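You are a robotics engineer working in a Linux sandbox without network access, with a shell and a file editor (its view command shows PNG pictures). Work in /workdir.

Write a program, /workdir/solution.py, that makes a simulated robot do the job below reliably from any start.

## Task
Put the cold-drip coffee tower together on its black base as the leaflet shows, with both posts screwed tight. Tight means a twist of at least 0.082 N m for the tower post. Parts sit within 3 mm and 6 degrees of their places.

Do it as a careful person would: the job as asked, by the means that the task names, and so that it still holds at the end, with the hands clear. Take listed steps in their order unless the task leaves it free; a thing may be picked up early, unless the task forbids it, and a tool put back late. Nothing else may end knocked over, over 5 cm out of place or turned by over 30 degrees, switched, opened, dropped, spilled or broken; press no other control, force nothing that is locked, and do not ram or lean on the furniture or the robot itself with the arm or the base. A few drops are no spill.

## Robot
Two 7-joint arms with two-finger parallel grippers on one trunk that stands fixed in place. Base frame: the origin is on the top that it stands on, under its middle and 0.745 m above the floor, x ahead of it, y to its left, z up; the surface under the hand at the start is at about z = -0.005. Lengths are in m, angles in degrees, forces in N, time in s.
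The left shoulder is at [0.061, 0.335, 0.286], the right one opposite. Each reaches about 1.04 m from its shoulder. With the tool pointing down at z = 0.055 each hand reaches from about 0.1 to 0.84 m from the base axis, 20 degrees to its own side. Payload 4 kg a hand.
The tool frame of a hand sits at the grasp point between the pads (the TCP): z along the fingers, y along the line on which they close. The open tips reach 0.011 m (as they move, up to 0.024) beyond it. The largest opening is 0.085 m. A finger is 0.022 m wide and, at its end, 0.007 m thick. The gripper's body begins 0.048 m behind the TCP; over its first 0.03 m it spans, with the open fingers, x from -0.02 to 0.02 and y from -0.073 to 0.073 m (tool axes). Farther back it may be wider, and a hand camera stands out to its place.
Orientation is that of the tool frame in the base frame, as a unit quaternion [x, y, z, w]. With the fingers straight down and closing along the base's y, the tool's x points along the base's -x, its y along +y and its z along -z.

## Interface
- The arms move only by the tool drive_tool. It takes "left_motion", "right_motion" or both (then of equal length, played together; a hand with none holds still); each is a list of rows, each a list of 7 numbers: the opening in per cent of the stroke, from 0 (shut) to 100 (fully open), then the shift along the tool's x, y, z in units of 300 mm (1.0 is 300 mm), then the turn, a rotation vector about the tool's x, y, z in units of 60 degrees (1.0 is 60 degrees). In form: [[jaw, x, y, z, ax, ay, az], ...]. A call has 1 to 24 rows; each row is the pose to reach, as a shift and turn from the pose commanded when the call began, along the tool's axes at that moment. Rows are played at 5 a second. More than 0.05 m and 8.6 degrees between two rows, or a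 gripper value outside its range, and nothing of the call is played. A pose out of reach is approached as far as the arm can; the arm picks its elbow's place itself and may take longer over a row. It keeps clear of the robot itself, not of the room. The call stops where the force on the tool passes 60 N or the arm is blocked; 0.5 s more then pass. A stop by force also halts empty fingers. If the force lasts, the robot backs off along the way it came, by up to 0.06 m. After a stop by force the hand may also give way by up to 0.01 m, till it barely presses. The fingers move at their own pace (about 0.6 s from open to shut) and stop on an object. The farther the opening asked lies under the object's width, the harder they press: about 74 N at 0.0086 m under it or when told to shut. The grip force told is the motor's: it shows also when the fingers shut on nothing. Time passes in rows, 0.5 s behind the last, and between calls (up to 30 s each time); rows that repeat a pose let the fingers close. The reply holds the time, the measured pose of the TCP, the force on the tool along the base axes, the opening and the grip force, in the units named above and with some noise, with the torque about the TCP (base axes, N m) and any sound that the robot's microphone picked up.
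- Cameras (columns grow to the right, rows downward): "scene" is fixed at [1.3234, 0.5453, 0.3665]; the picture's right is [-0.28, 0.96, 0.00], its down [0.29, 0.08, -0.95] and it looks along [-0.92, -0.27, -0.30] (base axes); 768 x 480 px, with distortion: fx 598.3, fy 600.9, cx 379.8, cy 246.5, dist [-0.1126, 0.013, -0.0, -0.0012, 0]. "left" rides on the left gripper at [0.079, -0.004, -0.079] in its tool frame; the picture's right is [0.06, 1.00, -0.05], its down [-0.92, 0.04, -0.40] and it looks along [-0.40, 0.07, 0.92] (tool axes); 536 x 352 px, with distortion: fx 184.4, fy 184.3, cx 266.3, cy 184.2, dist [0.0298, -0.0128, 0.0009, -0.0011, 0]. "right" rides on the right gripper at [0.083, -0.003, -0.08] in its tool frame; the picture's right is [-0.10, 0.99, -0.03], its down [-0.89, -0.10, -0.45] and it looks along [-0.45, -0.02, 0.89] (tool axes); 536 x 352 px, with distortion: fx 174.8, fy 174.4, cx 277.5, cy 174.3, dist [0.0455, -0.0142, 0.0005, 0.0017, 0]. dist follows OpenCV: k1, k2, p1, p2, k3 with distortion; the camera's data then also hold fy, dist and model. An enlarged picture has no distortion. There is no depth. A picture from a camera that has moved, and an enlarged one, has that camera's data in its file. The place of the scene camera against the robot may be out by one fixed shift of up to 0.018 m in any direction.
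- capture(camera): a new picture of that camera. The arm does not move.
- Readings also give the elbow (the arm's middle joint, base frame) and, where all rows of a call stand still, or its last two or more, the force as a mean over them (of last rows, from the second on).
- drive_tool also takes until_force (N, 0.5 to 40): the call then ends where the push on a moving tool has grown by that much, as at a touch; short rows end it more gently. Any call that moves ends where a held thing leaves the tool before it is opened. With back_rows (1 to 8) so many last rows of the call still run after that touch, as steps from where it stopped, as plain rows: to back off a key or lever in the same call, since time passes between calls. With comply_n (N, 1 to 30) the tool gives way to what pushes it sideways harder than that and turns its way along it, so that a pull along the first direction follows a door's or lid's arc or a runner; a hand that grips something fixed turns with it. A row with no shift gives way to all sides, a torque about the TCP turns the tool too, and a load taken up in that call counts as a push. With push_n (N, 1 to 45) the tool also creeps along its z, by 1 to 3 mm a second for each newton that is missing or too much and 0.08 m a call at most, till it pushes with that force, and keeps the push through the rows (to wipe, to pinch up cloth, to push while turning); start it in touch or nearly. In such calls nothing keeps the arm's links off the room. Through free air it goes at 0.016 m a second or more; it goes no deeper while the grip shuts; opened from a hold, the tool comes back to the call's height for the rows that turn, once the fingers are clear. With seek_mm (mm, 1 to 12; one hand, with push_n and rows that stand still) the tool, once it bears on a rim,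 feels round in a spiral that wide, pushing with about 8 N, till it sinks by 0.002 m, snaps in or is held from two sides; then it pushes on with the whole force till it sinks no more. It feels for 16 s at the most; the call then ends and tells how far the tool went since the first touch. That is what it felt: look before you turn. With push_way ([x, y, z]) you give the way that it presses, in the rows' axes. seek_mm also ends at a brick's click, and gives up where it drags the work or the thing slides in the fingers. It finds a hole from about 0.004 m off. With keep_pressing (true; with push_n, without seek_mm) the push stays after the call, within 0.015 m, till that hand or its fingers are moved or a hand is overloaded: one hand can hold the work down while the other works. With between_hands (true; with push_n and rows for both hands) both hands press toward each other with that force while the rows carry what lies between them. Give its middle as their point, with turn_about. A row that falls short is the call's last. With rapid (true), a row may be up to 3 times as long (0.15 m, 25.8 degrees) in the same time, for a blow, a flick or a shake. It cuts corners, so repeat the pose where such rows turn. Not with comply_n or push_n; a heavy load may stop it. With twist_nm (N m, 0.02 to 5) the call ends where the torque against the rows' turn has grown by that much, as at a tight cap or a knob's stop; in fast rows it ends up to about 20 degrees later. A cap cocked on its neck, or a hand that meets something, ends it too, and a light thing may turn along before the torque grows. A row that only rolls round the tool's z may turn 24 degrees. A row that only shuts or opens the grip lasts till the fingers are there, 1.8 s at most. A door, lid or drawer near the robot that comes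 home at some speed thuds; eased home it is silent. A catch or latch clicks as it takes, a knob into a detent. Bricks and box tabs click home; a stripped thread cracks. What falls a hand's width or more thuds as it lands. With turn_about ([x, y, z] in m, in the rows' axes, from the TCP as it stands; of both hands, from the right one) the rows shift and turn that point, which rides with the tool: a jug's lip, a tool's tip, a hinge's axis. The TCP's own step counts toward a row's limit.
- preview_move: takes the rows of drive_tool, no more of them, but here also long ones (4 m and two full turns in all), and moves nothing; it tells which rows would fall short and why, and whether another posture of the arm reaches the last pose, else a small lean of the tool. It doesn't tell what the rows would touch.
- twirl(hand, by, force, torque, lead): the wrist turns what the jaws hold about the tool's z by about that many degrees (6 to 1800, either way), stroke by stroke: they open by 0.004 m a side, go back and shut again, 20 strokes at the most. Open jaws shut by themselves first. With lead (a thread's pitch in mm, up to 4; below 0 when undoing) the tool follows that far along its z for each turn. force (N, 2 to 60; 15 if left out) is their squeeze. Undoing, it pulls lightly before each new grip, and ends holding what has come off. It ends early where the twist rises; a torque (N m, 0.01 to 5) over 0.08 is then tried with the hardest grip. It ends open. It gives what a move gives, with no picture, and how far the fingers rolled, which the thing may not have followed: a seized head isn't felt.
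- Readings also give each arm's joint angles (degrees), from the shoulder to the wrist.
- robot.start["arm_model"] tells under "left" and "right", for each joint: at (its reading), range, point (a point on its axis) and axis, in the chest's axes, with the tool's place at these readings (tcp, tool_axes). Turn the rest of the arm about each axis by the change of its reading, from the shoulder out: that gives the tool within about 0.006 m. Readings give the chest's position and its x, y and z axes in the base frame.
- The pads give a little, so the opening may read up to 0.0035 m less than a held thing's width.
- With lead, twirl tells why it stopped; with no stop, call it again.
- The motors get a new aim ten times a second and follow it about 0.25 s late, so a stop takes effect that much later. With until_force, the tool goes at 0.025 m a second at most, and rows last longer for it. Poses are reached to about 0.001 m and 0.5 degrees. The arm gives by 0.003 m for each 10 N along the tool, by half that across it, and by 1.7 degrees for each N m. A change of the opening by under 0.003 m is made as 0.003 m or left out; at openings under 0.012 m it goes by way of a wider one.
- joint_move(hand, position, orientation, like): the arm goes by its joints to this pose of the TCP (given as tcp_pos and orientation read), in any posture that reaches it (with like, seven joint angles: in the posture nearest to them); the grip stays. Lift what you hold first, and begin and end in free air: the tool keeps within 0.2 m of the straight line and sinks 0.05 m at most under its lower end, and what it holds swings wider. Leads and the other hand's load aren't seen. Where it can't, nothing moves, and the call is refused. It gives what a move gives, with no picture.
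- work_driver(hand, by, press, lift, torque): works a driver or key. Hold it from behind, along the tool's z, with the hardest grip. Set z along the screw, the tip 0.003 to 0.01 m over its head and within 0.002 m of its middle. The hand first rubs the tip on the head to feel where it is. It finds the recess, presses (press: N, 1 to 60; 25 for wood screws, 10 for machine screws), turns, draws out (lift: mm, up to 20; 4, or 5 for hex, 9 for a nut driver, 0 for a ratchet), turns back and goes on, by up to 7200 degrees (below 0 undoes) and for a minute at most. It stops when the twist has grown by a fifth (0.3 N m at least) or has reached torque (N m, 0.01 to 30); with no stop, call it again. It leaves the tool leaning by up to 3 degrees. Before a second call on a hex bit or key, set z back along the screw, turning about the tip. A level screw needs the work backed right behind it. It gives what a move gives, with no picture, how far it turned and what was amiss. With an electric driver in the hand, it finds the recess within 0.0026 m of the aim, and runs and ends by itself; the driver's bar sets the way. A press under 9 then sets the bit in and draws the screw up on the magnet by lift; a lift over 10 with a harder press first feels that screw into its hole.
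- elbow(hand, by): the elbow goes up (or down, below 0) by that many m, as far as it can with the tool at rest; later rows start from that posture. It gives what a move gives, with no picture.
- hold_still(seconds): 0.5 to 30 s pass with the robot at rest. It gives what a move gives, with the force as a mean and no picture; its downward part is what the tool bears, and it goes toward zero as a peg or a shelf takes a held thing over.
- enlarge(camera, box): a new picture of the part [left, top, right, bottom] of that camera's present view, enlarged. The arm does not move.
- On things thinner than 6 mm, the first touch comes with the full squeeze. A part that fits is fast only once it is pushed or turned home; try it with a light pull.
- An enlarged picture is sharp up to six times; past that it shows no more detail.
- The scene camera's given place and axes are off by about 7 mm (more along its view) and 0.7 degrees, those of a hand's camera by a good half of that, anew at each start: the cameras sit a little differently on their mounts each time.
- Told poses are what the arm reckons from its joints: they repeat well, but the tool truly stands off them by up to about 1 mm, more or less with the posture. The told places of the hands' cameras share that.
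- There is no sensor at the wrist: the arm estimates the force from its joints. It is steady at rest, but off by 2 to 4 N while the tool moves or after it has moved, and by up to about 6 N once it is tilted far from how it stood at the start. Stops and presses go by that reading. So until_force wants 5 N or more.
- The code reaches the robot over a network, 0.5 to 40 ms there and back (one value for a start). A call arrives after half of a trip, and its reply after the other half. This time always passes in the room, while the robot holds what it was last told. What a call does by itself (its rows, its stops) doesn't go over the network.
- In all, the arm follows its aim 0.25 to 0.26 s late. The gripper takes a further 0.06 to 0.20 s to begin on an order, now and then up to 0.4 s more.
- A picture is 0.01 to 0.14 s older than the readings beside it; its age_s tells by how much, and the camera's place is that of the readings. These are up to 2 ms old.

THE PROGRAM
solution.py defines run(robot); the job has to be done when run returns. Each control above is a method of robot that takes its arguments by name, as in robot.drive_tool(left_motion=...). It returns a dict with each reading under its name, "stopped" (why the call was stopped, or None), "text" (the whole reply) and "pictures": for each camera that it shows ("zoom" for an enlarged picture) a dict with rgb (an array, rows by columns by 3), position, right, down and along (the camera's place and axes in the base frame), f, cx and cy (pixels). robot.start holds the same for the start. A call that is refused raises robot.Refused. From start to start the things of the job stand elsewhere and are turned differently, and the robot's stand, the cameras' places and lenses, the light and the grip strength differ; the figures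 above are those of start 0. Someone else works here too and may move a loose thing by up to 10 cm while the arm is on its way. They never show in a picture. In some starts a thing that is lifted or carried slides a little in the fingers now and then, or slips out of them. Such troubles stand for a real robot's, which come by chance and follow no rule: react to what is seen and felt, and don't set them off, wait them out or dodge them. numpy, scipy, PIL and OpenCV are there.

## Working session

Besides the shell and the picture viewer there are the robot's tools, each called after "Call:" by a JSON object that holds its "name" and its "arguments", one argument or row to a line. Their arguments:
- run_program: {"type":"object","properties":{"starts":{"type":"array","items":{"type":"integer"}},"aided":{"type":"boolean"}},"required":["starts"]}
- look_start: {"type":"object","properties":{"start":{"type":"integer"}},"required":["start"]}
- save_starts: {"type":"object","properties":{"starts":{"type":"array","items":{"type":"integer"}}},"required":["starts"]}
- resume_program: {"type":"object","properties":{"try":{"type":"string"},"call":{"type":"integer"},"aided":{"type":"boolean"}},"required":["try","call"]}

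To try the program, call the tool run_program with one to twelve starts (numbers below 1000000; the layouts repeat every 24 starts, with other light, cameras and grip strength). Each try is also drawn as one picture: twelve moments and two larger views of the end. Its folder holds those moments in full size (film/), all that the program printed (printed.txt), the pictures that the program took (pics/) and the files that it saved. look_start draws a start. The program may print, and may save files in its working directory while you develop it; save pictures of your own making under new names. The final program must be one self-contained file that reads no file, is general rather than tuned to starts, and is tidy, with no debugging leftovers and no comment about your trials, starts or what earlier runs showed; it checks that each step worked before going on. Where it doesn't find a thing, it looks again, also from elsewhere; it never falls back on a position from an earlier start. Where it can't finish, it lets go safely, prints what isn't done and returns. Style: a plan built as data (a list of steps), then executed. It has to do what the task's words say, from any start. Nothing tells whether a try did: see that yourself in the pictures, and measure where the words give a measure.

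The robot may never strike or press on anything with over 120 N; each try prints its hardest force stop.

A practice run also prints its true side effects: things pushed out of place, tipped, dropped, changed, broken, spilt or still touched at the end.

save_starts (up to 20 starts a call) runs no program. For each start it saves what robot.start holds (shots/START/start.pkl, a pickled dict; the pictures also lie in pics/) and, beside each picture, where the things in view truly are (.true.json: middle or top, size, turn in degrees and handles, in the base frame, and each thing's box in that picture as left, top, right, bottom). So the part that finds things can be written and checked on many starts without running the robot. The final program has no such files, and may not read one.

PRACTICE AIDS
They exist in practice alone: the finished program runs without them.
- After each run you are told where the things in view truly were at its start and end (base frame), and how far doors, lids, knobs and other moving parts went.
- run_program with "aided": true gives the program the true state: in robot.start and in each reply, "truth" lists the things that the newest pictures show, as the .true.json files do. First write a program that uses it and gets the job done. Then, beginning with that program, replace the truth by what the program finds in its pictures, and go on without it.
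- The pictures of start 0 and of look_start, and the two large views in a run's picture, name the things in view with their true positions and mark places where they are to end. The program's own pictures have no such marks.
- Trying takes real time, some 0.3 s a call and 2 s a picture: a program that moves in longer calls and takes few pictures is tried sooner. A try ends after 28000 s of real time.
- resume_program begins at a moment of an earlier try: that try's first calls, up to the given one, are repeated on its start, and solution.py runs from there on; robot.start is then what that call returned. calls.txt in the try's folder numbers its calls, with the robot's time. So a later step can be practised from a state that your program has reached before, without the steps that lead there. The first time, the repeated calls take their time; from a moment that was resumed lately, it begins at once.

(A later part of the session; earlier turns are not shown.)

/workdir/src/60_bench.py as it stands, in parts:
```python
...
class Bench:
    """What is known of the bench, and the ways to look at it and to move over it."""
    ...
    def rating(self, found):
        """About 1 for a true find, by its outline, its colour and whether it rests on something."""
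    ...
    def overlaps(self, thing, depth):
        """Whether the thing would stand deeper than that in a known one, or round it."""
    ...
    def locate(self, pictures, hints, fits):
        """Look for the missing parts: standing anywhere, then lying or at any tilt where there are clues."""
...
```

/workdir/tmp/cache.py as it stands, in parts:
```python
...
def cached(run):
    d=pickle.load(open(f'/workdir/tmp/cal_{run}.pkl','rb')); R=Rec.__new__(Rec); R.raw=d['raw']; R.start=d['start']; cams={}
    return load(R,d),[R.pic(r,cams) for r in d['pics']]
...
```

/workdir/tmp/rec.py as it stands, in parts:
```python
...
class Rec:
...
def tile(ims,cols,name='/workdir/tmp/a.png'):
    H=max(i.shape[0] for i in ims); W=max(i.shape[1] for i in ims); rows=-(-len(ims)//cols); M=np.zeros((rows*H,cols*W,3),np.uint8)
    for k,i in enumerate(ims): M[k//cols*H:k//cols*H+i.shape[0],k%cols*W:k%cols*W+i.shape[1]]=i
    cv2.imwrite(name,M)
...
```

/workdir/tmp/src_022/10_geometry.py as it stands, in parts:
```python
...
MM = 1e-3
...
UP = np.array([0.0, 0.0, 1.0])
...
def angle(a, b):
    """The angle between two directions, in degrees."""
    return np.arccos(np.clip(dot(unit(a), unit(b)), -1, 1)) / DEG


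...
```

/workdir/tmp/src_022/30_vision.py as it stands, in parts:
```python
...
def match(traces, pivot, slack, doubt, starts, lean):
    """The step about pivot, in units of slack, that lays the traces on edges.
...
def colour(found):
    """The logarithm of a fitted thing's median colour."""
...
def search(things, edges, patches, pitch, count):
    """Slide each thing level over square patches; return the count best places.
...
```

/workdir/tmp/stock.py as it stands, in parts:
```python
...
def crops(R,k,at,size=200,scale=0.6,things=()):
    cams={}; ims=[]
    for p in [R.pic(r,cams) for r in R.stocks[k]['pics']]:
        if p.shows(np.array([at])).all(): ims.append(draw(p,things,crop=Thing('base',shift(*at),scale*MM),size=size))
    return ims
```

```bash
cd /workdir && grep -n "dark shelf left\|dark shelf right" runs/023_start22/log.txt; awk '/dark shelf (left|right)/{p=1} p' runs/023_start22/log.txt | grep -v "alike\|found\|travel\|clue" | cut -c1-190 | head -70; grep -c REFUSED runs/023*/log.txt
```

```text
195:[374 699s 1389r] dark shelf right 0 -19.09 4.59
[374 699s 1389r] dark shelf right 0 -19.09 4.59
[379 725s 1403r]   sight 0.74 1.00 0.66 [ 0.3 -0.9 -0. ]
[382 727s 1405r]   sight 0.72 1.00 0.62 [ 0.  -0.2 -0.1]
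[383 728s 1405r]    settled 0 [-0.39  0.38  0.15  0.09  0.13 -0.26]
[384 730s 1408r]   grip 53.10 53.46
[391 744s 1422r]   tower 0.58 1.09 [-0.2   0.09  0.    0.   -0.   -0.09]
[392 744s 1423r]   anchor right 2 0.66 0.17 [ 0.3  -0.36  0.02 -0.   -0.02  0.06]
[393 744s 1424r]   anchor scene 2 0.75 0.24 [-0.05  0.02  0.17  0.    0.    0.  ]
[393 744s 1424r]   held 0.77 0.77 1.72 [-0.45  0.27  0.33 -0.27  0.06  0.05]
[402 756s 1434r]    settled 8 [-0.01  0.23  0.92 -0.06  0.01  0.18]
[403 758s 1436r]   lower 127.60 [  0.01  -0.03 127.88] False [ 0.3  0.1 -1.6]
[404 759s 1437r]   lower 118.78 [  0.01  -0.23 118.28] False [ 0.1  0.9 -2.2]
[405 761s 1438r]   lower 113.78 [  0.01  -0.53 114.08] False [ 0.1  0.2 -1. ]
[410 766s 1443r]    settled 4 [ 0.02 -0.03  0.1  -0.06  0.01  0.03]
[411 768s 1447r]   lower 102.78 [ -0.52   0.03 102.98] False [ 1.1  0.3 -1.8]
[413 773s 1455r] TROUBLE put the dark shelf it has slipped out of the fingers
[522 853s 1531r]   tower 0.58 6.47 [ 0.22  0.07 -0.   -0.   -0.    0.15]
[522 853s 1534r]   sits funnel 0.22 0.39 8.34 [ 1.9  1.3 -0.8 -1.3 -0.1 -0. ] [ 4.8  4.9  0.1 -0.1 -0.1  0. ]
[522 853s 1534r] DISPLACED funnel 0.57 8.33
[522 853s 1535r]   sits carafe 0.20 0.26 8.43 [ 1.6 -0.3 -1.1 -0.3  0.1 -0. ] [ 3.8  4.9  1.7 -0.6  3.9  0. ]
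[522 853s 1535r] DISPLACED carafe 0.37 8.43
[522 853s 1536r]   sits tamper 0.65 0.65 7.83 [-0.3 -0.7  0.3 -0.1 -0.2 -0. ] [-0.2 -0.7  0.3 -0.  -0.3 -0. ]
[522 853s 1536r]   sits cork pad 0.25 0.24 7.76 [-1.1 -0.7 -0.4 -0.5 -0.5  0. ] [-1.4 -0.9 -0.9 -0.8 -1.4  0. ]
[522 853s 1536r] DISPLACED cork pad 0.37 7.76
[522 853s 2239r] WRONG cork pad [0.43, -0.023, 0.026] 0 (array([160., -44.,  22.]), 86)
[522 853s 2239r] WRONG carafe [0.434, -0.019, 0.065] 0 (array([435., -19.,  56.]), 0)
[522 853s 2245r] TROUBLE put the cork pad there is no way to take it
[630 960s 2333r]   tower 0.66 5.16 [ 0.39 -0.09  0.   -0.    0.   -0.01]
[630 960s 2335r]   sits tamper 0.66 0.66 7.56 [-0.5 -0.6  0.5 -0.1 -0.2 -0. ] [-0.5 -0.6  0.5 -0.1 -0.2 -0. ]
[630 960s 2420r] WRONG cork pad [0.43, -0.023, 0.026] 0 (array([419., -66.,  47.]), 87)
[630 960s 2420r] WRONG carafe [0.434, -0.019, 0.065] 0 (array([436., -19.,  56.]), 0)
[630 960s 2429r] cork pad aside left 111.33 13.72
[630 960s 2429r] TROUBLE put the cork pad there is no free way for the arm
[736 1063s 2515r]   tower 0.62 4.67 [-0.14 -0.18 -0.   -0.    0.   -0.08]
[736 1063s 2517r]   sits tamper 0.66 0.66 6.32 [-0.6 -0.9  0.3 -0.2 -0.1 -0. ] [-0.6 -0.9  0.3 -0.3 -0.1 -0. ]
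[736 1063s 2578r] WRONG cork pad [0.43, -0.023, 0.026] 0 None
[736 1063s 2578r] WRONG carafe [0.434, -0.019, 0.065] 0 (array([435., -19.,  55.]), 0)
[736 1063s 2578r] TROUBLE put the cork pad it is not to be seen
[847 1173s 2668r]   tower 0.66 5.22 [-0.11  0.11  0.    0.   -0.    0.07]
[847 1173s 2670r]   sits tamper 0.66 0.66 6.96 [-0.6 -0.7  0.1 -0.1  0.1  0. ] [-0.7 -0.6  0.1 -0.   0.2  0. ]
[847 1173s 2837r] WRONG cork pad [0.43, -0.023, 0.026] 0 None
[847 1173s 2837r] WRONG carafe [0.434, -0.019, 0.065] 0 (array([435., -19.,  55.]), 0)
[847 1173s 2837r] TROUBLE put the cork pad it is not to be seen
[953 1278s 2923r]   tower 0.66 5.50 [ 0.19 -0.02  0.   -0.   -0.   -0.05]
[953 1278s 2925r]   sits tamper 0.65 0.65 7.86 [-0.8 -0.4  0.2  0.7  0.7  0. ] [-0.8 -0.4  0.2  0.6  0.7  0. ]
[953 1278s 3083r] WRONG cork pad [0.43, -0.023, 0.026] 0 None
[953 1278s 3083r] WRONG carafe [0.434, -0.019, 0.065] 0 (array([435., -19.,  57.]), 0)
[953 1278s 3083r] TROUBLE put the cork pad it is not to be seen
[1061 1382s 3171r]   tower 0.65 5.20 [-0.16 -0.09  0.    0.    0.    0.08]
[1061 1382s 3173r]   sits tamper 0.66 0.66 7.56 [-0.5 -0.7  0.2 -0.2 -0.   0. ] [-0.6  0.8  0.3  1.6  0.1 -0. ]
[1061 1382s 3244r] WRONG cork pad [0.43, -0.023, 0.026] 0 None
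[1061 1382s 3244r] WRONG carafe [0.434, -0.019, 0.065] 0 (array([435., -19.,  59.]), 0)
[1061 1382s 3244r] TROUBLE put the cork pad it is not to be seen
[1165 1480s 3323r]   tower 0.65 4.45 [ 0.01  0.1   0.   -0.    0.   -0.06]
[1165 1480s 3325r]   sits tamper 0.67 0.67 5.86 [-0.4 -1.   0.5 -0.2  0.2 -0. ] [-0.4 -1.1  0.5 -0.3  0.2 -0. ]
[1165 1480s 3410r] WRONG cork pad [0.43, -0.023, 0.026] 0 None
[1165 1480s 3410r] TROUBLE put the cork pad it is not to be seen
[1276 1593s 3502r]   tower 0.65 5.40 [ 0.07  0.03  0.   -0.    0.    0.04]
[1276 1593s 3504r]   sits tamper 0.66 0.66 7.11 [ 0.1 -1.1  0.4 -0.4 -0.8 -0. ] [ 0.1 -1.2  0.4 -0.5 -0.8 -0. ]
[1276 1593s 3740r] WRONG cork pad [0.43, -0.023, 0.026] 0 None
[1276 1593s 3740r] TROUBLE put the cork pad it is not to be seen
runs/023_start11/log.txt:0
runs/023_start19/log.txt:0
runs/023_start21/log.txt:0
runs/023_start22/log.txt:0
runs/023_start23/log.txt:0
runs/023_start8/log.txt:0
```

```bash
cd /workdir && grep -A1 -E "^\[(41[0-6])\]" runs/023_start22/replies.txt | sed -e 's/left_[^|]*| //g' | cut -c1-560; cat tmp/sv.py tmp/dbg.py tmp/t2.py
```

```text
[410] drive_tool {'right_motion': (3, [46.46, 0.1, 0.02, -0.0, -0.0, -0.0, -0.18])} 
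    t: 766.1 | right_tcp_pos: [0.4436, -0.0372, 0.2639] | right_orientation: [0.929, -0.37, -0.001, -0.003] | right_wrist_force: [-1.2, 0.0, -1.5] | right_moment: [0.06, 0.08, 0.03] | right_grip_width: 0.0531 | right_grasp_force: 82.2 | right_joint angles: [37.9, 25.4, 1.3, 81.8, -0.9, 72.6, -79.8] | right_elbow: [0.206, -0.2232, 0.6661] | right joints allow a turn about the tool's z of: [150.0, -310.0] | chest position: [-0.0003, -0.0002, 0.2858] | chest axes: [[1.0, 0.0, 0.0], [0.0, 1.0, 0.0], [0.0, 0.0, 1.0]]
[411] drive_tool {'right_motion': (9, [46.46, -0.09, -0.0, 9.22, 0.0, 0.0, 0.02]), 'until_force': 6.0} 
    t: 768.5 | right_tcp_pos: [0.4431, -0.0372, 0.2547] | right_orientation: [0.929, -0.37, -0.001, -0.003] | right_wrist_force: [1.1, 0.3, -1.8] | right_moment: [-0.09, 0.26, 0.23] | right_grip_width: 0.0531 | right_grasp_force: 81.6 | right_joint angles: [37.9, 25.7, 1.3, 82.9, -0.9, 71.1, -79.8] | right_elbow: [0.208, -0.2218, 0.665] | right joints allow a turn about the tool's z of: [150.0, -310.0] | chest position: [-0.0003, -0.0002, 0.2858] | chest axes: [[1.0, 0.0, 0.0], [0.0, 1.0, 0.0], [0.0, 0.0, 1.0]]
[412] drive_tool {'right_motion': (13, [46.46, 0.06, 0.31, 41.93, 0.0, -0.0, -0.0]), 'until_force': 10} 
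    t: 771.6 | right_tcp_pos: [0.443, -0.0372, 0.2128] | right_orientation: [0.929, -0.37, -0.001, -0.003] | right_wrist_force: [0.0, 0.1, -1.8] | right_moment: [0.02, 0.03, 0.08] | right_grip_width: 0.0531 | right_grasp_force: 81.2 | right_joint angles: [37.9, 27.9, 1.3, 87.6, -0.9, 64.2, -79.7] | right_elbow: [0.219, -0.2129, 0.6583] | right joints allow a turn about the tool's z of: [150.0, -310.0] | chest position: [-0.0003, -0.0002, 0.2858] | chest axes: [[1.0, 0.0, 0.0], [0.0, 1.0, 0.0], [0.0, 0.0, 1.0]]
[413] drive_tool {'right_motion': (13, [46.46, 0.13, 0.24, 41.99, 0.0, -0.0, -0.0]), 'until_force': 10} 
    t: 772.9 | right_tcp_pos: [0.4437, -0.0373, 0.1969] | right_orientation: [0.929, -0.369, -0.002, 0.0] | right_wrist_force: [-0.7, 0.7, -0.7] | right_moment: [-0.09, 0.04, 0.18] | right_grip_width: 0.0469 | right_grasp_force: 2.0 | right_joint angles: [37.9, 29.1, 1.3, 88.7, -0.9, 62.2, -79.7] | right_elbow: [0.2249, -0.2079, 0.653] | right joints allow a turn about the tool's z of: [150.0, -310.0] | chest position: [-0.0003, -0.0002, 0.2858] | chest axes: [[1.0, 0.0, 0.0], [0.0, 1.0, 0.0], [0.0, 0.0, 1.0]] | stopped in row 5 (right hand): the held th
[414] drive_tool {'right_motion': (5, [46.46, -0.56, 0.22, -150.0, -0.0, -0.0, 0.0])} 
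    t: 774.5 | right_tcp_pos: [0.4435, -0.0376, 0.3469] | right_orientation: [0.929, -0.369, -0.001, -0.001] | right_wrist_force: [0.5, 0.3, -2.1] | right_moment: [0.06, 0.05, 0.06] | right_grip_width: 0.0459 | right_grasp_force: 0.0 | right_joint angles: [38.1, 23.5, 1.8, 69.3, -0.9, 87.1, -79.8] | right_elbow: [0.195, -0.2311, 0.6719] | right joints allow a turn about the tool's z of: [110.0, -300.0] | chest position: [-0.0003, -0.0002, 0.2858] | chest axes: [[1.0, 0.0, 0.0], [0.0, 1.0, 0.0], [0.0, 0.0, 1.0]]
[415] joint_move {'hand': 'right', 'position': [0.4991987518319078, -0.27711767000814663, 0.3689273283240041], 'like': [6.79524518173222, 17.84044043687772, 0.0, 73.60695215601855, -0.13096883280070098, 88.63163292850264, -55.67339239764111], 'orientation': [0.9103892981059711, -0.4137505828810061, -0.0011821375938766312, -0.0006193629420047746]} 
    t: 776.6 | right_tcp_pos: [0.499, -0.278, 0.3687] | right_orientation: [0.91, -0.414, -0.002, -0.003] | right_wrist_force: [-0.3, 0.9, -2.2] | right_moment: [-0.14, 0.15, 0.16] | right_grip_width: 0.0459 | right_grasp_force: 0.1 | right_joint angles: [6.8, 17.7, 0.7, 73.9, -0.6, 88.4, -55.0] | right_elbow: [0.1879, -0.32, 0.6872] | chest position: [-0.0003, -0.0002, 0.2858] | chest axes: [[1.0, -0.0001, 0.0], [0.0001, 1.0, 0.0], [0.0, 0.0, 1.0]]
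[416] joint_move {'hand': 'right', 'position': [0.42717000999079313, -0.4905004008022357, 0.38666819537606695], 'like': [-23.618690343774524, 11.908010928319833, 0.0, 78.3429255615218, -0.06548441640035085, 89.78857627085783, -30.82038326417993], 'orientation': [0.8892592069087965, -0.4574031235911534, -0.0003800234514184714, -0.0005486703661899403]} 
    t: 778.8 | right_tcp_pos: [0.4268, -0.4907, 0.387] | right_orientation: [0.89, -0.456, 0.001, -0.002] | right_wrist_force: [0.1, 0.8, -1.5] | right_moment: [0.05, 0.27, 0.03] | right_grip_width: 0.0459 | right_grasp_force: 0.1 | right_joint angles: [-22.2, 11.6, 2.4, 78.6, -0.7, 89.6, -29.7] | right_elbow: [0.137, -0.3669, 0.6979] | chest position: [-0.0003, -0.0002, 0.2858] | chest axes: [[1.0, -0.0001, 0.0], [0.0001, 1.0, 0.0], [0.0, 0.0, 1.0]]
"""survey check on the cached calibrations"""
from cache import *
import resource
for run in all_cached()[int(sys.argv[1])::2] if sys.argv[1] in '01' else sys.argv[1:]:
    s=int(run.split('start')[1]); B,P=cached(run); L=[]; lib.note=lambda *a:L.append(a); t0=time.time()
    B.locate(P,[],[]); bad=[]
    for t in true_things(s%24,B.base.scale):
        n=min([o for o in B.loose if o.kind==t.kind],key=lambda o:norm(o.middle-t.middle),default=None)
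        if n is None: bad.append('MISSING '+t.kind)
        elif norm(n.middle-t.middle)>3*MM or abs(angle(n.axis,UP)-t.tilt)>3: bad.append('%s off %.1f tilt %.0f/%d'%(t.kind,norm(n.middle-t.middle)/MM,angle(n.axis,UP),t.tilt))
    print(s,'%.0fs'%(time.time()-t0),bad,['%s %.2f'%a[1:3] for a in L if a[0]=="found" and a[2]<0.85],resource.getrusage(0).ru_maxrss//1024,flush=True); del B,P
from stock import *
import lib
run,k=sys.argv[1],int(sys.argv[2]); kinds=sys.argv[3].split(',')
lib.note=lambda *a:print(*a) if a[0] in('found','DISPLACED') and a[1] in kinds else None
ref=Bench.refined
def refined(s,t,p,but=None):
    f=ref(s,t,p,but)
    if t.kind in kinds and sys._getframe(1).f_code.co_name!='likeliest': print('  ',t.kind[:4],np.round(t.middle/MM),round(angle(t.axis,UP)),'->',np.round(f.thing.middle/MM),round(angle(f.thing.axis,UP)),'q %.2f r %.2f seen %.1f'%(f.quality,s.rating(f),f.seen),'OV' if s.overlaps(f.thing,3*MM) else '')
    return f
Bench.refined=refined
print([(t['name'],t['centre'],t['tilt']) for t in Rec(run).stocks[k].get('truth',[]) if NAMES.get(t['name']) in kinds])
t0=time.time(); restock(run,k); print(time.time()-t0)
from stock import *
import lib,resource
def redo(run,k):
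    L=[]; lib.note=lambda *a:L.append(a); T=Rec(run).stocks[k].get('truth',[]); t0=time.time(); B,P=restock(run,k); out=[]
    for t in T:
        kind=NAMES.get(t['name']); o=min([o for o in B.loose+list(B.built.values()) if o.kind==kind],key=lambda o:norm(o.middle-t['centre']),default=None)
        tilt=min(t['tilt'],180-t['tilt']) if kind in TWO_SIDED else t['tilt']
        if kind and (o is None or norm(o.middle-t['centre'])>3.5*MM or abs(angle(o.axis,UP)-tilt)>6): out.append(('WRONG',kind,t['centre'],t['tilt'],o and (np.round(o.middle/MM).tolist(),round(angle(o.axis,UP)))))
    print(run,k,'%.0fs'%(time.time()-t0),*out,['%s %.2f'%a[1:3] for a in L if a[0]=='found' and a[2]<0.83],[a[1] for a in L if a[0]=='DISPLACED'],dict(B.missing()),resource.getrusage(0).ru_maxrss//1024,flush=True)
if __name__=='__main__':
  for a in sys.argv[1:]:
    r,s,k=a.split('/'); redo('%03d_start%s'%(int(r),s),int(k))
```

```bash
cd /workdir && sed -n '/^class Picture/,$p' src/30_vision.py | sed -n '1,215p'
```

```text
class Picture:
    """An undistorted picture; blockers are the robot's spheres (x, y, z, radius)."""

    def __init__(self, camera, data, blockers):
        self.camera, self.told, self.blockers = camera, told_pose(data), blockers
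        self.f, self.centre = data["f"], np.array([data["cx"], data["cy"]])
        self.rgb = data["rgb"]
        self.size = np.array(self.rgb.shape[1::-1])
        self.covered = data.get("covered", np.ones(self.rgb.shape[:2], bool))
        self.nudge = np.eye(4)
        self._tones = None

    @property
    def pose(self):
        return self.told @ self.camera.fix @ self.nudge

    @property
    def eye(self):
        return self.pose[:3, 3]

    @property
    def tones(self):
        """The picture, smoothed and with its shadows lifted."""
        if self._tones is None:
            self._tones = cv2.GaussianBlur(20 * np.sqrt(self.rgb.astype(np.float32) + 12), (0, 0), 0.7)
        return self._tones

    def pixels(self, points):
        seen = within(self.pose, points)
        return seen[..., :2] / np.maximum(seen[..., 2:], 1e-3) * self.f + self.centre

    def shows(self, points, others=()):
        """Which points lie in the picture, hidden neither by the robot nor by others."""
        eye, pixels = self.eye, self.pixels(points)
        shown = ((pixels > 3) & (pixels < self.size - 4)).all(1)
        shown[shown] = self.covered[tuple(pixels[shown, ::-1].astype(int).T)]
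        if shown.any():
            sight, centres = np.float32(points[shown] - eye), np.float32(self.blockers[:, :3] - eye)
            along = unit(sight) @ centres.T
            nearest = np.clip(along, 0, norm(sight)[:, None])
            apart = dot(centres, centres) - 2 * along * nearest + nearest ** 2
            shown[shown] = (apart > (self.blockers[:, 3] + 1.5 * MM) ** 2).all(1)
        for other in others:
            shown[shown] = ~other.hides(points[shown], eye)
        return shown

    def sample(self, image, pixels):
        flat = pixels.reshape(len(pixels), -1, 2).astype(np.float32)
        values = cv2.remap(image, flat, None, cv2.INTER_LINEAR, borderMode=cv2.BORDER_REPLICATE)
        return values.reshape(pixels.shape[:-1] + (-1,))

    def open_view(self, screens):
        """Which pixels show neither the robot nor one of the screens."""
        free = self.covered.astype(np.uint8)
        depths = within(self.pose, self.blockers[:, :3])[:, 2]
        for pixel, radius, depth in zip(self.pixels(self.blockers[:, :3]), self.blockers[:, 3], depths):
            if depth > 1.5 * radius:
                cv2.circle(free, pixel.astype(int).tolist(), int(self.f * (radius + MM) / depth), 0, -1)
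        for thing in screens:
            cv2.fillConvexPoly(free, cv2.convexHull(self.pixels(thing.skin()).astype(np.int32)), 0)
        return free

    def grain(self, blur, known, screens):
        """Edges that no known thing explains, blurred, as complex numbers of twice their normal's angle."""
        field = np.zeros(self.covered.shape, np.complex64)
        for channel in range(3):
            smooth = cv2.GaussianBlur(self.tones[..., channel] / 32, (0, 0), 0.7)
            field += (cv2.Scharr(smooth, -1, 1, 0) + 1j * cv2.Scharr(smooth, -1, 0, 1)) ** 2 / 3
        view = self.open_view(screens)
        free = view.copy()
        for thing in known:
            points, tangents, _ = thing.outline(self.eye, 3000)
            dashes = self.pixels(points[:, None] + tangents[:, None] * [[-MM], [MM]])
            cv2.polylines(free, list(np.round(dashes[self.shows(points)]).astype(np.int32)), False, 0, 4)
        field *= free / (np.abs(field) + 2.5 ** 2)
        parts = cv2.GaussianBlur(np.dstack([field.real, field.imag]), (0, 0), blur)
        return parts.view(np.complex64)[..., 0] * view


Trace = namedtuple("Trace", "picture points weight normals pixels across depth offsets strength")


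class Fit(namedtuple("Fit", "thing score seen traces")):
    """score is the share of the visible outline that lies on edges, seen the number of whole outlines visible."""

    @property
    def quality(self):
        """About 1 where the thing truly is."""
        return self.score / (0.53 if self.thing.shape.clear else 0.68)


def trace(thing, picture, reach, others, most):
    """Look for edges to both sides of the thing's outline, up to reach away."""
    points, tangents, weight = thing.outline(picture.eye, most)
    weight = weight / weight.sum()
    shown = picture.shows(points, others) & (norm(np.cross(tangents, unit(points - picture.eye))) > 0.15)
    if shown.sum() < 8:
        return None
    points, tangents, weight = points[shown], tangents[shown], weight[shown]
    pixels = picture.pixels(points)
    along = picture.pixels(points + MM * tangents) - pixels
    across = unit(along)[:, ::-1] * (1, -1)
    normals = unit(np.cross(tangents, points - picture.eye))
    depth = MM / dot(picture.pixels(points + MM * normals) - pixels, across)
    normals, depth = normals * np.sign(depth)[:, None], np.abs(depth)
    span = int(reach / np.median(depth)) + 3
    steps = np.arange(-span, span + 1)
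    along = unit(along) * np.clip(0.7 * norm(along), 1.2, 3.0)[:, None]
    grid = (pixels[:, None, None] + steps[:, None, None] * across[:, None, None]
            + np.linspace(-1, 1, 5)[:, None] * along[:, None, None])
    tones = picture.sample(picture.tones, grid).mean(2)
    slope = np.sqrt(((tones[:, 2:] - tones[:, :-2]) ** 2).mean(2)) / 2
    before, here, after = slope[:, :-2], slope[:, 1:-1], slope[:, 2:]
    strength = here ** 2 / (here ** 2 + 1.6 ** 2) * (0.7 + 0.3 * here / (here + 8))
    strength *= (here > before) & (here >= after)
    offsets = steps[2:-2] + (after - before) / np.maximum(2 * (2 * here - before - after), 1e-6)
    best = np.argsort(-strength, axis=1)[:, :int(np.clip(reach / MM + 1, 3, 8))]
    strength, offsets = (np.take_along_axis(a, best, 1) for a in (strength, offsets))
    offsets = np.where(strength > 0, offsets, 0) * depth[:, None]
    return Trace(picture, points, weight, normals, pixels, across, depth, offsets, strength)


def levers(normals, arms):
    """How far edges move along their normals for a shift and for a turn."""
    return np.c_[normals, np.cross(arms, normals)]


def match(traces, pivot, slack, doubt, starts, lean):
    """The step about pivot, in units of slack, that lays the traces on edges.

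    slack is a 6 x 6 matrix whose columns are the expected steps, lean is the
    step already made, and each picture may be out by about doubt.
    """
    blocks = []
    for k, t in enumerate(traces):
        own = np.zeros((len(t.points), 2 * len(traces)))
        own[:, 2 * k:2 * k + 2] = t.across * doubt
        blocks.append(np.c_[levers(t.normals, t.points - pivot) @ slack, own])
    effect = np.vstack(blocks)
    weight, depth = (np.concatenate([getattr(t, name) for t in traces]) for name in ("weight", "depth"))
    count = min(t.offsets.shape[1] for t in traces)
    offsets, strength = (np.vstack([getattr(t, name)[:, :count] for t in traces]).T.astype(np.float32)
                         for name in ("offsets", "strength"))
    fine = np.hypot(0.2 * MM, 0.6 * depth)
    lean = np.r_[lean, np.zeros(2 * len(traces))]
    steps = np.random.default_rng(0).normal(size=(25 * starts, len(lean)))
    steps[0], steps[:, 6:] = 0, 0

    def agreement(width):
        miss = offsets - (steps @ effect.T).astype(np.float32)[:, None]
        return strength * np.exp(np.maximum(-0.5 * (miss / width.astype(np.float32)) ** 2, -30))

    def ranked(width):
        merit = agreement(width).max(1) @ weight / weight.sum()
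        return np.argsort(0.002 * dot(steps + lean, steps + lean) - merit)

    wide = np.clip(0.3 * np.sqrt((effect ** 2).sum(1).mean()), 0.5 * MM, 2.5 * MM) if starts > 1 else 0.4 * MM
    steps = steps[np.r_[0, ranked(np.hypot(fine, wide))[:starts - 1]]]
    for extra in np.r_[np.geomspace(max(wide, doubt), 0.15 * MM, 8), 0, 0, 0]:
        width = np.hypot(fine, extra)
        share = agreement(width) ** 2
        share /= share.sum(1, keepdims=True) + 0.02
        share *= (30 * weight / np.hypot(fine, extra / 2) ** 2).astype(np.float32)
        stiff = (effect.T * share.sum(1)[:, None]) @ effect + np.eye(len(lean))
        steps = np.linalg.solve(stiff, ((share * offsets).sum(1) @ effect - lean)[..., None])[..., 0]
    steps = steps[ranked(fine)[:1]]
    share = agreement(1.4 * fine)[0]
    cuts = np.cumsum([len(t.points) for t in traces])[:-1]
    found = np.split(np.take_along_axis(offsets, share.argmax(0)[None], 0)[0], cuts)
    return steps[0, :6], [t._replace(offsets=o, strength=s)
                          for t, o, s in zip(traces, found, np.split(share.max(0), cuts))]


def fit(thing, pictures, shifts, turns, frame=None, others=(), doubt=0.3 * MM, starts=10, most=300):
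    """Fit the thing's pose to the pictures.

    shifts (mm) and turns (degrees) tell by how much it may be off, along and
    about the axes of frame.
    """
    frame = pose(at=thing.middle) if frame is None else frame
    slack = np.kron(np.eye(2), frame[:3, :3]) * np.r_[np.multiply(shifts, MM), np.multiply(turns, DEG)]
    arm = norm(thing.middle - frame[:3, 3]) + thing.extent
    reach = 2 * np.hypot(max(shifts) * MM, 0.7 * arm * max(turns) * DEG) + 2 * doubt + MM
    lean, traces = np.zeros(6), []
    for reach, starts in ((min(reach, 25 * MM), starts), (2 * MM + 2 * doubt, 1)):
        traces = [t for t in (trace(thing, p, reach, others, most) for p in pictures) if t]
        if not traces:
            return Fit(thing, 0.0, 0.0, [])
        step, traces = match(traces, frame[:3, 3], slack, doubt, starts, lean)
        traces = [t._replace(points=within(thing.pose, t.points) / thing.scale) for t in traces]
        moved = nudged(frame, slack @ step)
        thing, frame, lean = thing.at(moved @ inv(frame) @ thing.pose), moved, lean + step
    seen = sum(t.weight.sum() for t in traces)
    return Fit(thing, sum(t.weight @ t.strength for t in traces) / seen, seen, traces)


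def adjust(fits, anchors):
    """Refine the cameras' mounts, the things' poses and their common scale together.

    anchors are fits of the fingers, which tie each camera to its hand.
    """
    things = [f.thing for f in fits]
    pictures = list(dict.fromkeys(t.picture for f in fits for t in f.traces))
    cameras = list(dict.fromkeys(t.picture.camera for f in fits + anchors for t in f.traces))
    columns = {item: np.arange(6 * k, 6 * k + 6) for k, item in enumerate(things + pictures + cameras)}
    size = 6 * len(columns) + 1
    for width in (10, 3, 1, 0.5, 0.3, 0.3):
        stiff, pull = np.zeros((size, size)), np.zeros(size)
        stiff[-1, -1] = 0.04 ** -2
        priors = [(t, np.zeros(6), [20] * 3 + [10] * 3) for t in things]
        priors += [(t, step_between(aligned(t.pose, UP), t.pose), [20, 20, 20, 0.02, 0.02, 10])
                   for t in things if t.kind == "base"]
        priors += [(p, step_between(np.eye(4), p.nudge), [0.5] * 3 + [0.06] * 3) for p in pictures]
        priors += [(c, step_between(np.eye(4), c.fix), c.doubt) for c in cameras]
        for item, off, spread in priors:
```

```bash
cd /workdir/tmp && cat cache.py; python - <<'E'
from stock import *
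R=Rec('023_start8'); ims=crops(R,0,(0.248,0.016,0.019),220,0.35)[:6]
R=Rec('023_start22'); ims+=crops(R,0,(0.432,-0.02,0.07),220,0.65)[:6]
tile(ims,6)
E
python dbg.py 023_start8 0 lid 2>&1 | head -20
```

```text
"""calibrate each saved survey once and keep the result"""
from stock import *
import lib
def calibrated(run):
    R=Rec(run); f=f'/workdir/tmp/cal_{run}.pkl'; cams={}
    if not os.path.exists(f):
        pics=[R.pic(r,cams) for r in R.survey[0]]; F=[R.pic(r,cams) for r in R.survey[1]]
        B=Bench(Rig(RR(R.start))); B.base=Thing(*R.survey[2]); lib.QUIET[0]=True
        class Stop(Exception): pass
        def stop(*a): raise Stop
        B.locate=stop
        try: B.study(pics,F)
        except Stop: pass
        th=lambda t:(t.kind,t.pose,t.scale)
        pickle.dump(dict(fixed=[th(t) for t in B.fixed],loose=[],built={},more=dict(floor=B.floor,mat_colour=B.mat_colour),fix={k:c.fix for k,c in cams.items()},
            pics=[(r[0],p.camera.fix,p.nudge) for r,p in zip(R.survey[0],pics)],raw={r[0]:R.raw[r[0]] for r in R.survey[0]},start=R.start),open(f,'wb'))
def cached(run):
    d=pickle.load(open(f'/workdir/tmp/cal_{run}.pkl','rb')); R=Rec.__new__(Rec); R.raw=d['raw']; R.start=d['start']; cams={}
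    return load(R,d),[R.pic(r,cams) for r in d['pics']]
def all_cached(): return [os.path.basename(f)[4:-4] for f in sorted(glob.glob('/workdir/tmp/cal_0*.pkl'))]
if __name__=='__main__':
    for r in sys.argv[1:]: calibrated(r); print(r,end=' ',flush=True)
[('flask lid', [0.248, 0.016, 0.019], 0)]
   lid [614.  54.  12.] 0 -> [613.  55.  11.] 3 q 0.53 r -0.02 seen 9.0 
   lid [ 350. -302.   12.] 0 -> [ 349. -304.   14.] 3 q 0.34 r -0.06 seen 6.4 
   lid [ 646. -114.   12.] 0 -> [ 652. -115.   14.] 9 q 0.51 r -0.15 seen 3.8 OV
   lid [274. 214.  12.] 0 -> [276. 215.  13.] 3 q 0.45 r -0.00 seen 3.7 OV
   lid [ 186. -102.   12.] 0 -> [ 183. -107.    8.] 6 q 0.43 r -0.10 seen 6.2 
   lid [614.  54.  12.] 0 -> [613.  55.  11.] 3 q 0.53 r -0.02 seen 9.0 
   lid [ 350. -302.   12.] 0 -> [ 349. -304.   14.] 3 q 0.34 r -0.06 seen 6.4 
   lid [ 646. -114.   12.] 0 -> [ 652. -115.   14.] 9 q 0.51 r -0.15 seen 3.8 OV
   lid [274. 214.  12.] 0 -> [276. 215.  13.] 3 q 0.45 r -0.00 seen 3.7 OV
   lid [ 186. -102.   12.] 0 -> [ 183. -107.    8.] 6 q 0.43 r -0.10 seen 6.2 
   lid [105. 297.  24.] 90 -> [105. 299.  24.] 85 q 0.29 r 0.23 seen 4.6 
   lid [125. 281.  51.] 90 -> [124. 285.  46.] 87 q 0.23 r -0.28 seen 5.5 
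   lid [113. 297.  20.] 139 -> [111. 296.  19.] 141 q 0.30 r 0.04 seen 4.3 
   lid [101. 281.  13.] 139 -> [102. 282.  11.] 142 q 0.29 r 0.17 seen 5.1 
   lid [109. 297.  16.] 12 -> [108. 300.  16.] 15 q 0.32 r 0.23 seen 4.1 
   lid [193. 277.  20.] 139 -> [192. 281.  18.] 139 q 0.27 r 0.13 seen 4.8 
   lid [193. 289.  13.] 139 -> [196. 288.  10.] 138 q 0.23 r 0.09 seen 4.8 
   lid [193. 281.  24.] 90 -> [193. 283.  25.] 85 q 0.26 r 0.19 seen 4.9 
   lid [193. 273.  39.] 139 -> [196. 275.  40.] 141 q 0.24 r 0.03 seen 4.8 
```

View /workdir/tmp/a.png

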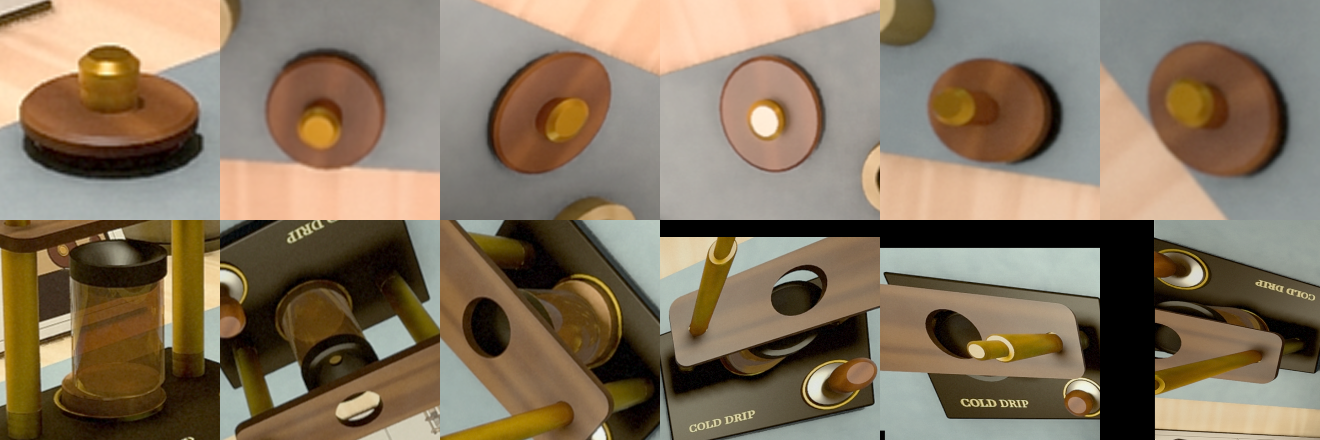

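```bash
cd /workdir/tmp && sed -n '/^def colour/,$p' ../src/30_vision.py; (python cache.py 023_start8 023_start11 023_start19 & python cache.py 023_start21 023_start22 023_start23; wait); cat > k2.py <<'E'
from cache import *
kinds=sys.argv[2].split(',')
lib.note=lambda *a:print(*a) if a[0] in('found','DISPLACED') and a[1] in kinds else None
ref=Bench.refined
def refined(s,t,p,but=None):
    f=ref(s,t,p,but)
    if t.kind in kinds and sys._getframe(1).f_code.co_name!='likeliest' and f.quality>0.6: print('  ',t.kind[:4],np.round(t.middle/MM),round(angle(t.axis,UP)),'->',np.round(f.thing.middle/MM),round(angle(f.thing.axis,UP)),'q %.2f r %.2f seen %.1f'%(f.quality,s.rating(f),f.seen),colour(f)-s.mat_colour,'OV' if s.overlaps(f.thing,3*MM) else '')
    return f
Bench.refined=refined
B,P=cached(sys.argv[1]); B.locate(P,[],[])
E
python k2.py 023_start8 "lid,cork pad" | head -30
```

```text
def colour(found):
    """The logarithm of a fitted thing's median colour."""
    colours = []
    for t in found.traces:
        middle = t.picture.pixels(found.thing.middle)
        spots = middle + (t.pixels - middle) * np.array([0.3, 0.55, 0.75, 0.88])[:, None, None]
        colours.append(np.median(t.picture.sample(t.picture.rgb, spots), axis=(0, 1)))
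    return np.log(np.median(colours, axis=0) + 4)


def grains(pictures, middle, blur, known=(), screens=()):
    """The unexplained edges of each picture, blurred by that length at the middle."""
    return {p: p.grain(max(1.5, blur * p.f / norm(p.eye - middle)), known, screens) for p in pictures}


def bustle(edges, points, screens):
    """How thick the unexplained edges lie round each point in most views; straight lines count less."""
    views = []
    for picture, grain in edges.items():
        grain = grain * np.abs(grain) * picture.open_view(screens)
        layers = np.dstack([grain != 0, np.abs(grain), grain.real, grain.imag])
        layers = cv2.GaussianBlur(layers, (0, 0), 12 * MM * picture.f / np.percentile(norm(picture.eye - points), 30))
        share, total, real, imag = picture.sample(layers, picture.pixels(points)[None])[0].T
        thick = (total - 0.6 * np.hypot(real, imag)) / (share + 0.1)
        views.append(np.ma.masked_where((share < 0.3) | ~picture.shows(points), thick))
    views = np.ma.stack(views)
    return np.ma.median(views, axis=0).filled(0) * np.minimum(views.count(0) / 3, 1) ** 2


def search(things, edges, patches, pitch, count):
    """Slide each thing level over square patches; return the count best places.

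    things stand at x = y = 0, edges are from grains, and patches are (x, y, half width).
    """
    found = []
    for x, y, half in patches:
        ticks = np.arange(-half - pitch / 2, half + pitch, pitch)
        slides = np.stack(np.meshgrid(ticks, ticks, [0.0], indexing="ij"), -1).reshape(-1, 3)
        probes = np.array([x, y, things[0].middle[2]]) + slides[::len(ticks) + 3]
        views = [p for p in edges if p.shows(probes).mean() > 0.25]
        for thing in things:
            thing = thing.at(shift(x, y) @ thing.pose)
            total, seen = np.zeros(len(slides)), np.full(len(slides), 0.4 + 0.3 * len(views))
            for picture in views:
                points, tangents, weight = thing.outline(picture.eye, 48)
                along = unit(picture.pixels(points + MM * tangents) - picture.pixels(points))
                wanted = -(along[:, 0] - 1j * along[:, 1]) ** 2 * weight / weight.sum()
                view = picture.pose
                a, b, c = (within(view, points).T.astype(np.float32)[:, None]
                           + (slides @ view[:3, :3]).T.astype(np.float32)[..., None])
                c = np.float32(picture.f) / np.maximum(c, 0.01)
                columns = np.clip(a * c + np.float32(picture.centre[0] + 0.5), 0, picture.size[0] - 1)
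                rows = np.clip(b * c + np.float32(picture.centre[1] + 0.5), 0, picture.size[1] - 1)
                values = edges[picture].take(rows.astype(int) * picture.size[0] + columns.astype(int))
                total += (values @ wanted.astype(np.complex64)).real
                seen += (values != 0) @ weight / weight.sum()
            merit = (total / seen).reshape(len(ticks), -1)
            peaks = merit == ndimage.maximum_filter(merit, 3, mode="constant", cval=np.inf)
            found += [(merit.flat[k], thing, slides[k]) for k in np.flatnonzero(peaks & (merit > 0.02))]
    best = []
    for _, thing, slide in sorted(found, key=lambda item: -item[0]):
        thing = thing.at(shift(*slide) @ thing.pose)
        if all(norm(thing.middle - other.middle) > 12 * MM or angle(thing.axis, other.axis) > 40
               for other in best):
            best.append(thing)
            if len(best) == count:
                break
    return best


023_start8 023_start21 023_start11 023_start22 023_start19 023_start23    cork [250.  18.  11.] 0 -> [248.  16.  10.] 3 q 1.02 r 1.00 seen 7.6 [ 0.08 -0.29 -0.63] 
   cork [314. 190.  11.] 0 -> [315. 190.  11.] 3 q 0.77 r 0.67 seen 6.8 [0.5  0.41 0.28] 
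   cork [510. 150.  11.] 0 -> [509. 151.  15.] 3 q 0.79 r 0.37 seen 9.0 [-1.24 -1.54 -2.06] 
   cork [614.  54.   4.] 0 -> [612.  55.   9.] 11 q 0.98 r 0.95 seen 8.8 [ 0.6  0.4 -0.3] 
   lid [246.  18.  12.] 0 -> [249.  16.  15.] 8 q 0.85 r 0.60 seen 7.5 [ 0.08 -0.35 -0.75] 
   lid [314. 190.  19.] 0 -> [315. 190.  20.] 1 q 0.64 r 0.23 seen 6.9 [0.5  0.4  0.28] 
   lid [510. 150.  19.] 0 -> [508. 150.  24.] 3 q 0.62 r 0.43 seen 9.0 [-1.14 -1.35 -1.82] 
found cork pad 1.0002125962750166 [248.  16.  10.] 2.502001991688284
```

```bash
cd /workdir && cat > tmp/slips.py <<'E'
import glob,re,sys,numpy as np
for f in sorted(sum([glob.glob(f'runs/{p}*/log.txt') for p in sys.argv[1:]],[])):
    out=[]; name=None; drop=False; n=0
    for l in open(f):
        m=re.match(r'\[(\d+) (\d+)s \d+r\] (.*)',l)
        if not m: continue
        t=int(m[2]); s=m[3]
        k=re.match(r'([a-z ]+?) (aside )?(left|right) (-?[\d.]+)',s)
        if k and not s.startswith(' '): name=k[1]+'/'+k[4].split('.')[0]
        if s.startswith('  grip'): t0=t; drop=False; n+=1
        if s.startswith('  held'):
            v=np.array(re.search(r'\[(.*)\]',s)[1].split(),float)
            if np.abs(v[:3]).max()>2.5 or np.abs(v[3:5]).max()>3: out.append('%s#%d slide %ds %s'%(name,n,t-t0,np.round(v[[0,2,4]]).astype(int).tolist()))
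        if 'slipped' in s and 'practice' not in s: out.append('%s#%d SLIP %ds'%(name,n,t-t0))
    print(f[5:-8],n,'; '.join(out))
E
python tmp/slips.py 009 01 02
```

```text
010_start18 5 
010_start2 2 second post/0#2 slide 6s [3, -2, 1]
010_start3 2 
013_start3 0 
014_start2 0 
015_start2 0 
016_start2 0 
017_start0 1 
017_start18 3 
017_start2 5 
017_start20 2 second post/0#2 slide 46s [-14, 2, -4]
017_start3 1 
018_start0 18 
018_start1 15 second post/0#2 slide 5s [2, 19, 1]; flask/0#15 SLIP 1s
018_start10 16 cork pad/0#3 slide 20s [0, 3, -1]
018_start18 16 
018_start2 16 
018_start20 18 funnel/0#6 SLIP 3s; dark shelf/7#8 slide 7s [0, 3, 4]
018_start3 16 second post/0#2 slide 6s [0, 19, 0]
018_start5 16 
019_start1 2 
020_start1 1 
021_start12 22 dark shelf/15#12 slide 8s [0, 3, 3]
021_start13 21 
021_start14 14 second post/0#3 slide 6s [1, 19, 0]
021_start15 23 second post/0#3 slide 5s [-1, 9, 0]
021_start16 24 second post/0#3 slide 5s [0, 13, 0]; tamper/-15#6 slide 10s [-1, 6, -3]; dark shelf/15#11 slide 8s [0, 3, 2]; valve/0#16 SLIP 2s
021_start17 0 
021_start19 0 
021_start22 0 
021_start6 0 
021_start7 0 
021_start8 4 
021_start9 0 
022_start17 31 
022_start19 1 
022_start22 6 
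022_start6 38 second post/0#2 SLIP 5s; tamper/0#5 SLIP 2s; knob/-75#23 slide 1s [2, -4, -1]; knob/-89#24 SLIP 4s; knob/125#35 slide 2s [2, -3, -6]
022_start7 22 basket/-15#12 slide 15s [2, 3, 2]; pale shelf/0#15 SLIP 6s; second knob/23#20 SLIP 2s
022_start9 25 cork pad/0#4 SLIP 1s; pale shelf/15#17 SLIP 6s
023_start11 18 first post/0#1 slide 7s [2, 22, 1]; dark shelf/15#7 SLIP 1s; pale shelf/0#12 SLIP 5s; valve/53#14 slide 12s [-1, 3, 1]
023_start19 17 
023_start21 18 second post/0#2 slide 7s [1, 32, 1]; second post/0#2 slide 12s [-1, 8, -1]; carafe/0#5 SLIP 2s; pale shelf/15#12 SLIP 5s; second knob/-15#16 slide 11s [-3, -2, -4]
023_start22 7 dark shelf/0#7 SLIP 43s
023_start23 16 dark shelf/7#7 slide 8s [0, 6, 8]
023_start8 27 second post/0#2 slide 6s [3, 1, 0]; cork pad/0#3 slide 19s [-4, 1, 7]
```

```bash
cd /workdir && sed -n '/^class Thing/,$p' src/20_shapes.py; grep -B12 -A3 "does not reach" runs/023_start21/log.txt | cut -c1-150; grep -h "travel" runs/023*/log.txt | python -c "
import sys,re,numpy as np
A=np.array([np.array(re.search(r'\[([^\[]*)\]$',l)[1].split(),float) for l in sys.stdin]); print(len(A),np.percentile(abs(A),[50,90,99,100],axis=0))"
```

```text
class Thing:
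    """A shape at a pose; scale is in metres for each millimetre of the shape."""

    def __init__(self, kind, place, scale):
        self.kind, self.shape, self.pose, self.scale = kind, SHAPES[kind], place, scale

    def at(self, place):
        return Thing(self.kind, place, self.scale)

    def flipped(self):
        return self.at(self.pose @ shift(z=self.shape.top * self.scale) @ turn("x", 180))

    def point(self, x, y, z):
        return apply(self.pose, np.array([[x, y, z]]) * self.scale)[0]

    @property
    def middle(self):
        return self.point(*self.shape.middle)

    @property
    def axis(self):
        return self.pose[:3, 2]

    @property
    def extent(self):
        return self.shape.extent * self.scale

    @property
    def bounds(self):
        points = self.skin()
        return points.min(0) - 3 * MM, points.max(0) + 3 * MM

    def distance(self, points):
        return self.shape.distance(within(self.pose, points) / self.scale) * self.scale

    def skin(self, most=150):
        """Points spread over the thing's surface."""
        return apply(self.pose, self.shape.skin[:most] * self.scale)

    def outline(self, eye, most):
        points, tangents, weight = self.shape.outline(within(self.pose, eye) / self.scale, most)
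        return apply(self.pose, points * self.scale), tangents @ self.pose[:3, :3].T, weight

    def hides(self, points, eye):
        """Which of the points this thing hides from eye."""
        sight = unit(eye - points)
        along = dot(self.middle - points, sight)
        near = norm(points + np.maximum(along, 0)[:, None] * sight - self.middle) < self.extent
        if self.shape.clear or not near.any():
            return np.zeros(len(points), bool)
        steps = along[near] + np.arange(-self.extent, self.extent, 4 * MM)[:, None]
        steps = np.clip(steps, 2 * MM, norm(eye - points[near]))
        near[near] = self.distance(points[near] + steps[..., None] * sight[near]).min(0) < 0
        return near


class Group:
    """Things that are fitted as one body; its pose tells how far they have moved."""
    scale = 1.0

    def __init__(self, things, place=np.eye(4)):
        self.things, self.pose = things, place
        self.members = [thing.at(place @ thing.pose) for thing in things]
        self.middle = np.mean([thing.middle for thing in self.members], axis=0)
        self.extent = max(thing.extent for thing in things)

    def at(self, place):
        return Group(self.things, place)

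    def outline(self, eye, most):
        outlines = []
        for thing in self.members:
            outline = thing.outline(eye, most)
            for other in self.members:
                if other is not thing:
                    shown = ~other.hides(outline[0], eye)
                    outline = [column[shown] for column in outline]
            outlines.append(outline)
        return [np.concatenate(columns) for columns in zip(*outlines)]


[773 1172s 1885r]   anchor right 1 0.76 0.51 [ 0.31 -0.22 -0.04  0.02 -0.01 -0.  ]
[774 1172s 1886r]   anchor scene 1 0.54 0.66 [ 0.23  0.13 -0.36  0.    0.    0.  ]
[774 1172s 1886r]   sits spreader 0.79 0.79 1.75 [ 0.6  0.2  0.  -0.1 -0.3 -0. ] [ 0.6  0.2  0.  -0.  -0.2 -0. ]
[774 1172s 1890r] pale shelf left 15 -5.52 1.48
[775 1176s 1891r]    travel right 3 [-0.  0.  0. -0. -0.  0.  0.]
[779 1184s 1896r]    travel left 3 [ 3. -0.  4.  0. -0. -0.  1.]
[783 1191s 1902r]   sight 0.85 1.00 0.95 [-0.1  0.2  0. ]
[786 1194s 1904r]   sight 0.84 0.91 0.85 [-0.1 -0.1  0.1]
[787 1194s 1904r]    settled 0 [ 0.22  0.08  0.58 -0.06 -0.08 -0.14]
[788 1196s 1908r]   grip 53.30 53.45
[790 1200s 1912r]    travel left 3 [-1.  0. -1. -0.  1. -0. -0.]
[791 1201s 1914r] TROUBLE put the pale shelf it has slipped out of the fingers
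[793 1204s 1916r] TROUBLE look over the bench the arm does not reach there
[794 1205s 1916r]    travel left 2 [-0. -0.  0. -0. -0.  0.  0.]
[806 1212s 1927r]    travel left 2 [ 1. -0.  1. -0. -0.  0.  0.]
[817 1220s 1934r]    travel left 2 [-0.  0. -1. -0.  1.  0. -0.]
619 [[ 1.    0.    2.    0.    1.    0.    0.  ]
 [ 4.    0.    4.    0.    2.    0.    1.  ]
 [18.    1.   24.64  1.    9.    1.82  8.82]
 [33.    4.   50.    2.   17.    2.   16.  ]]
```

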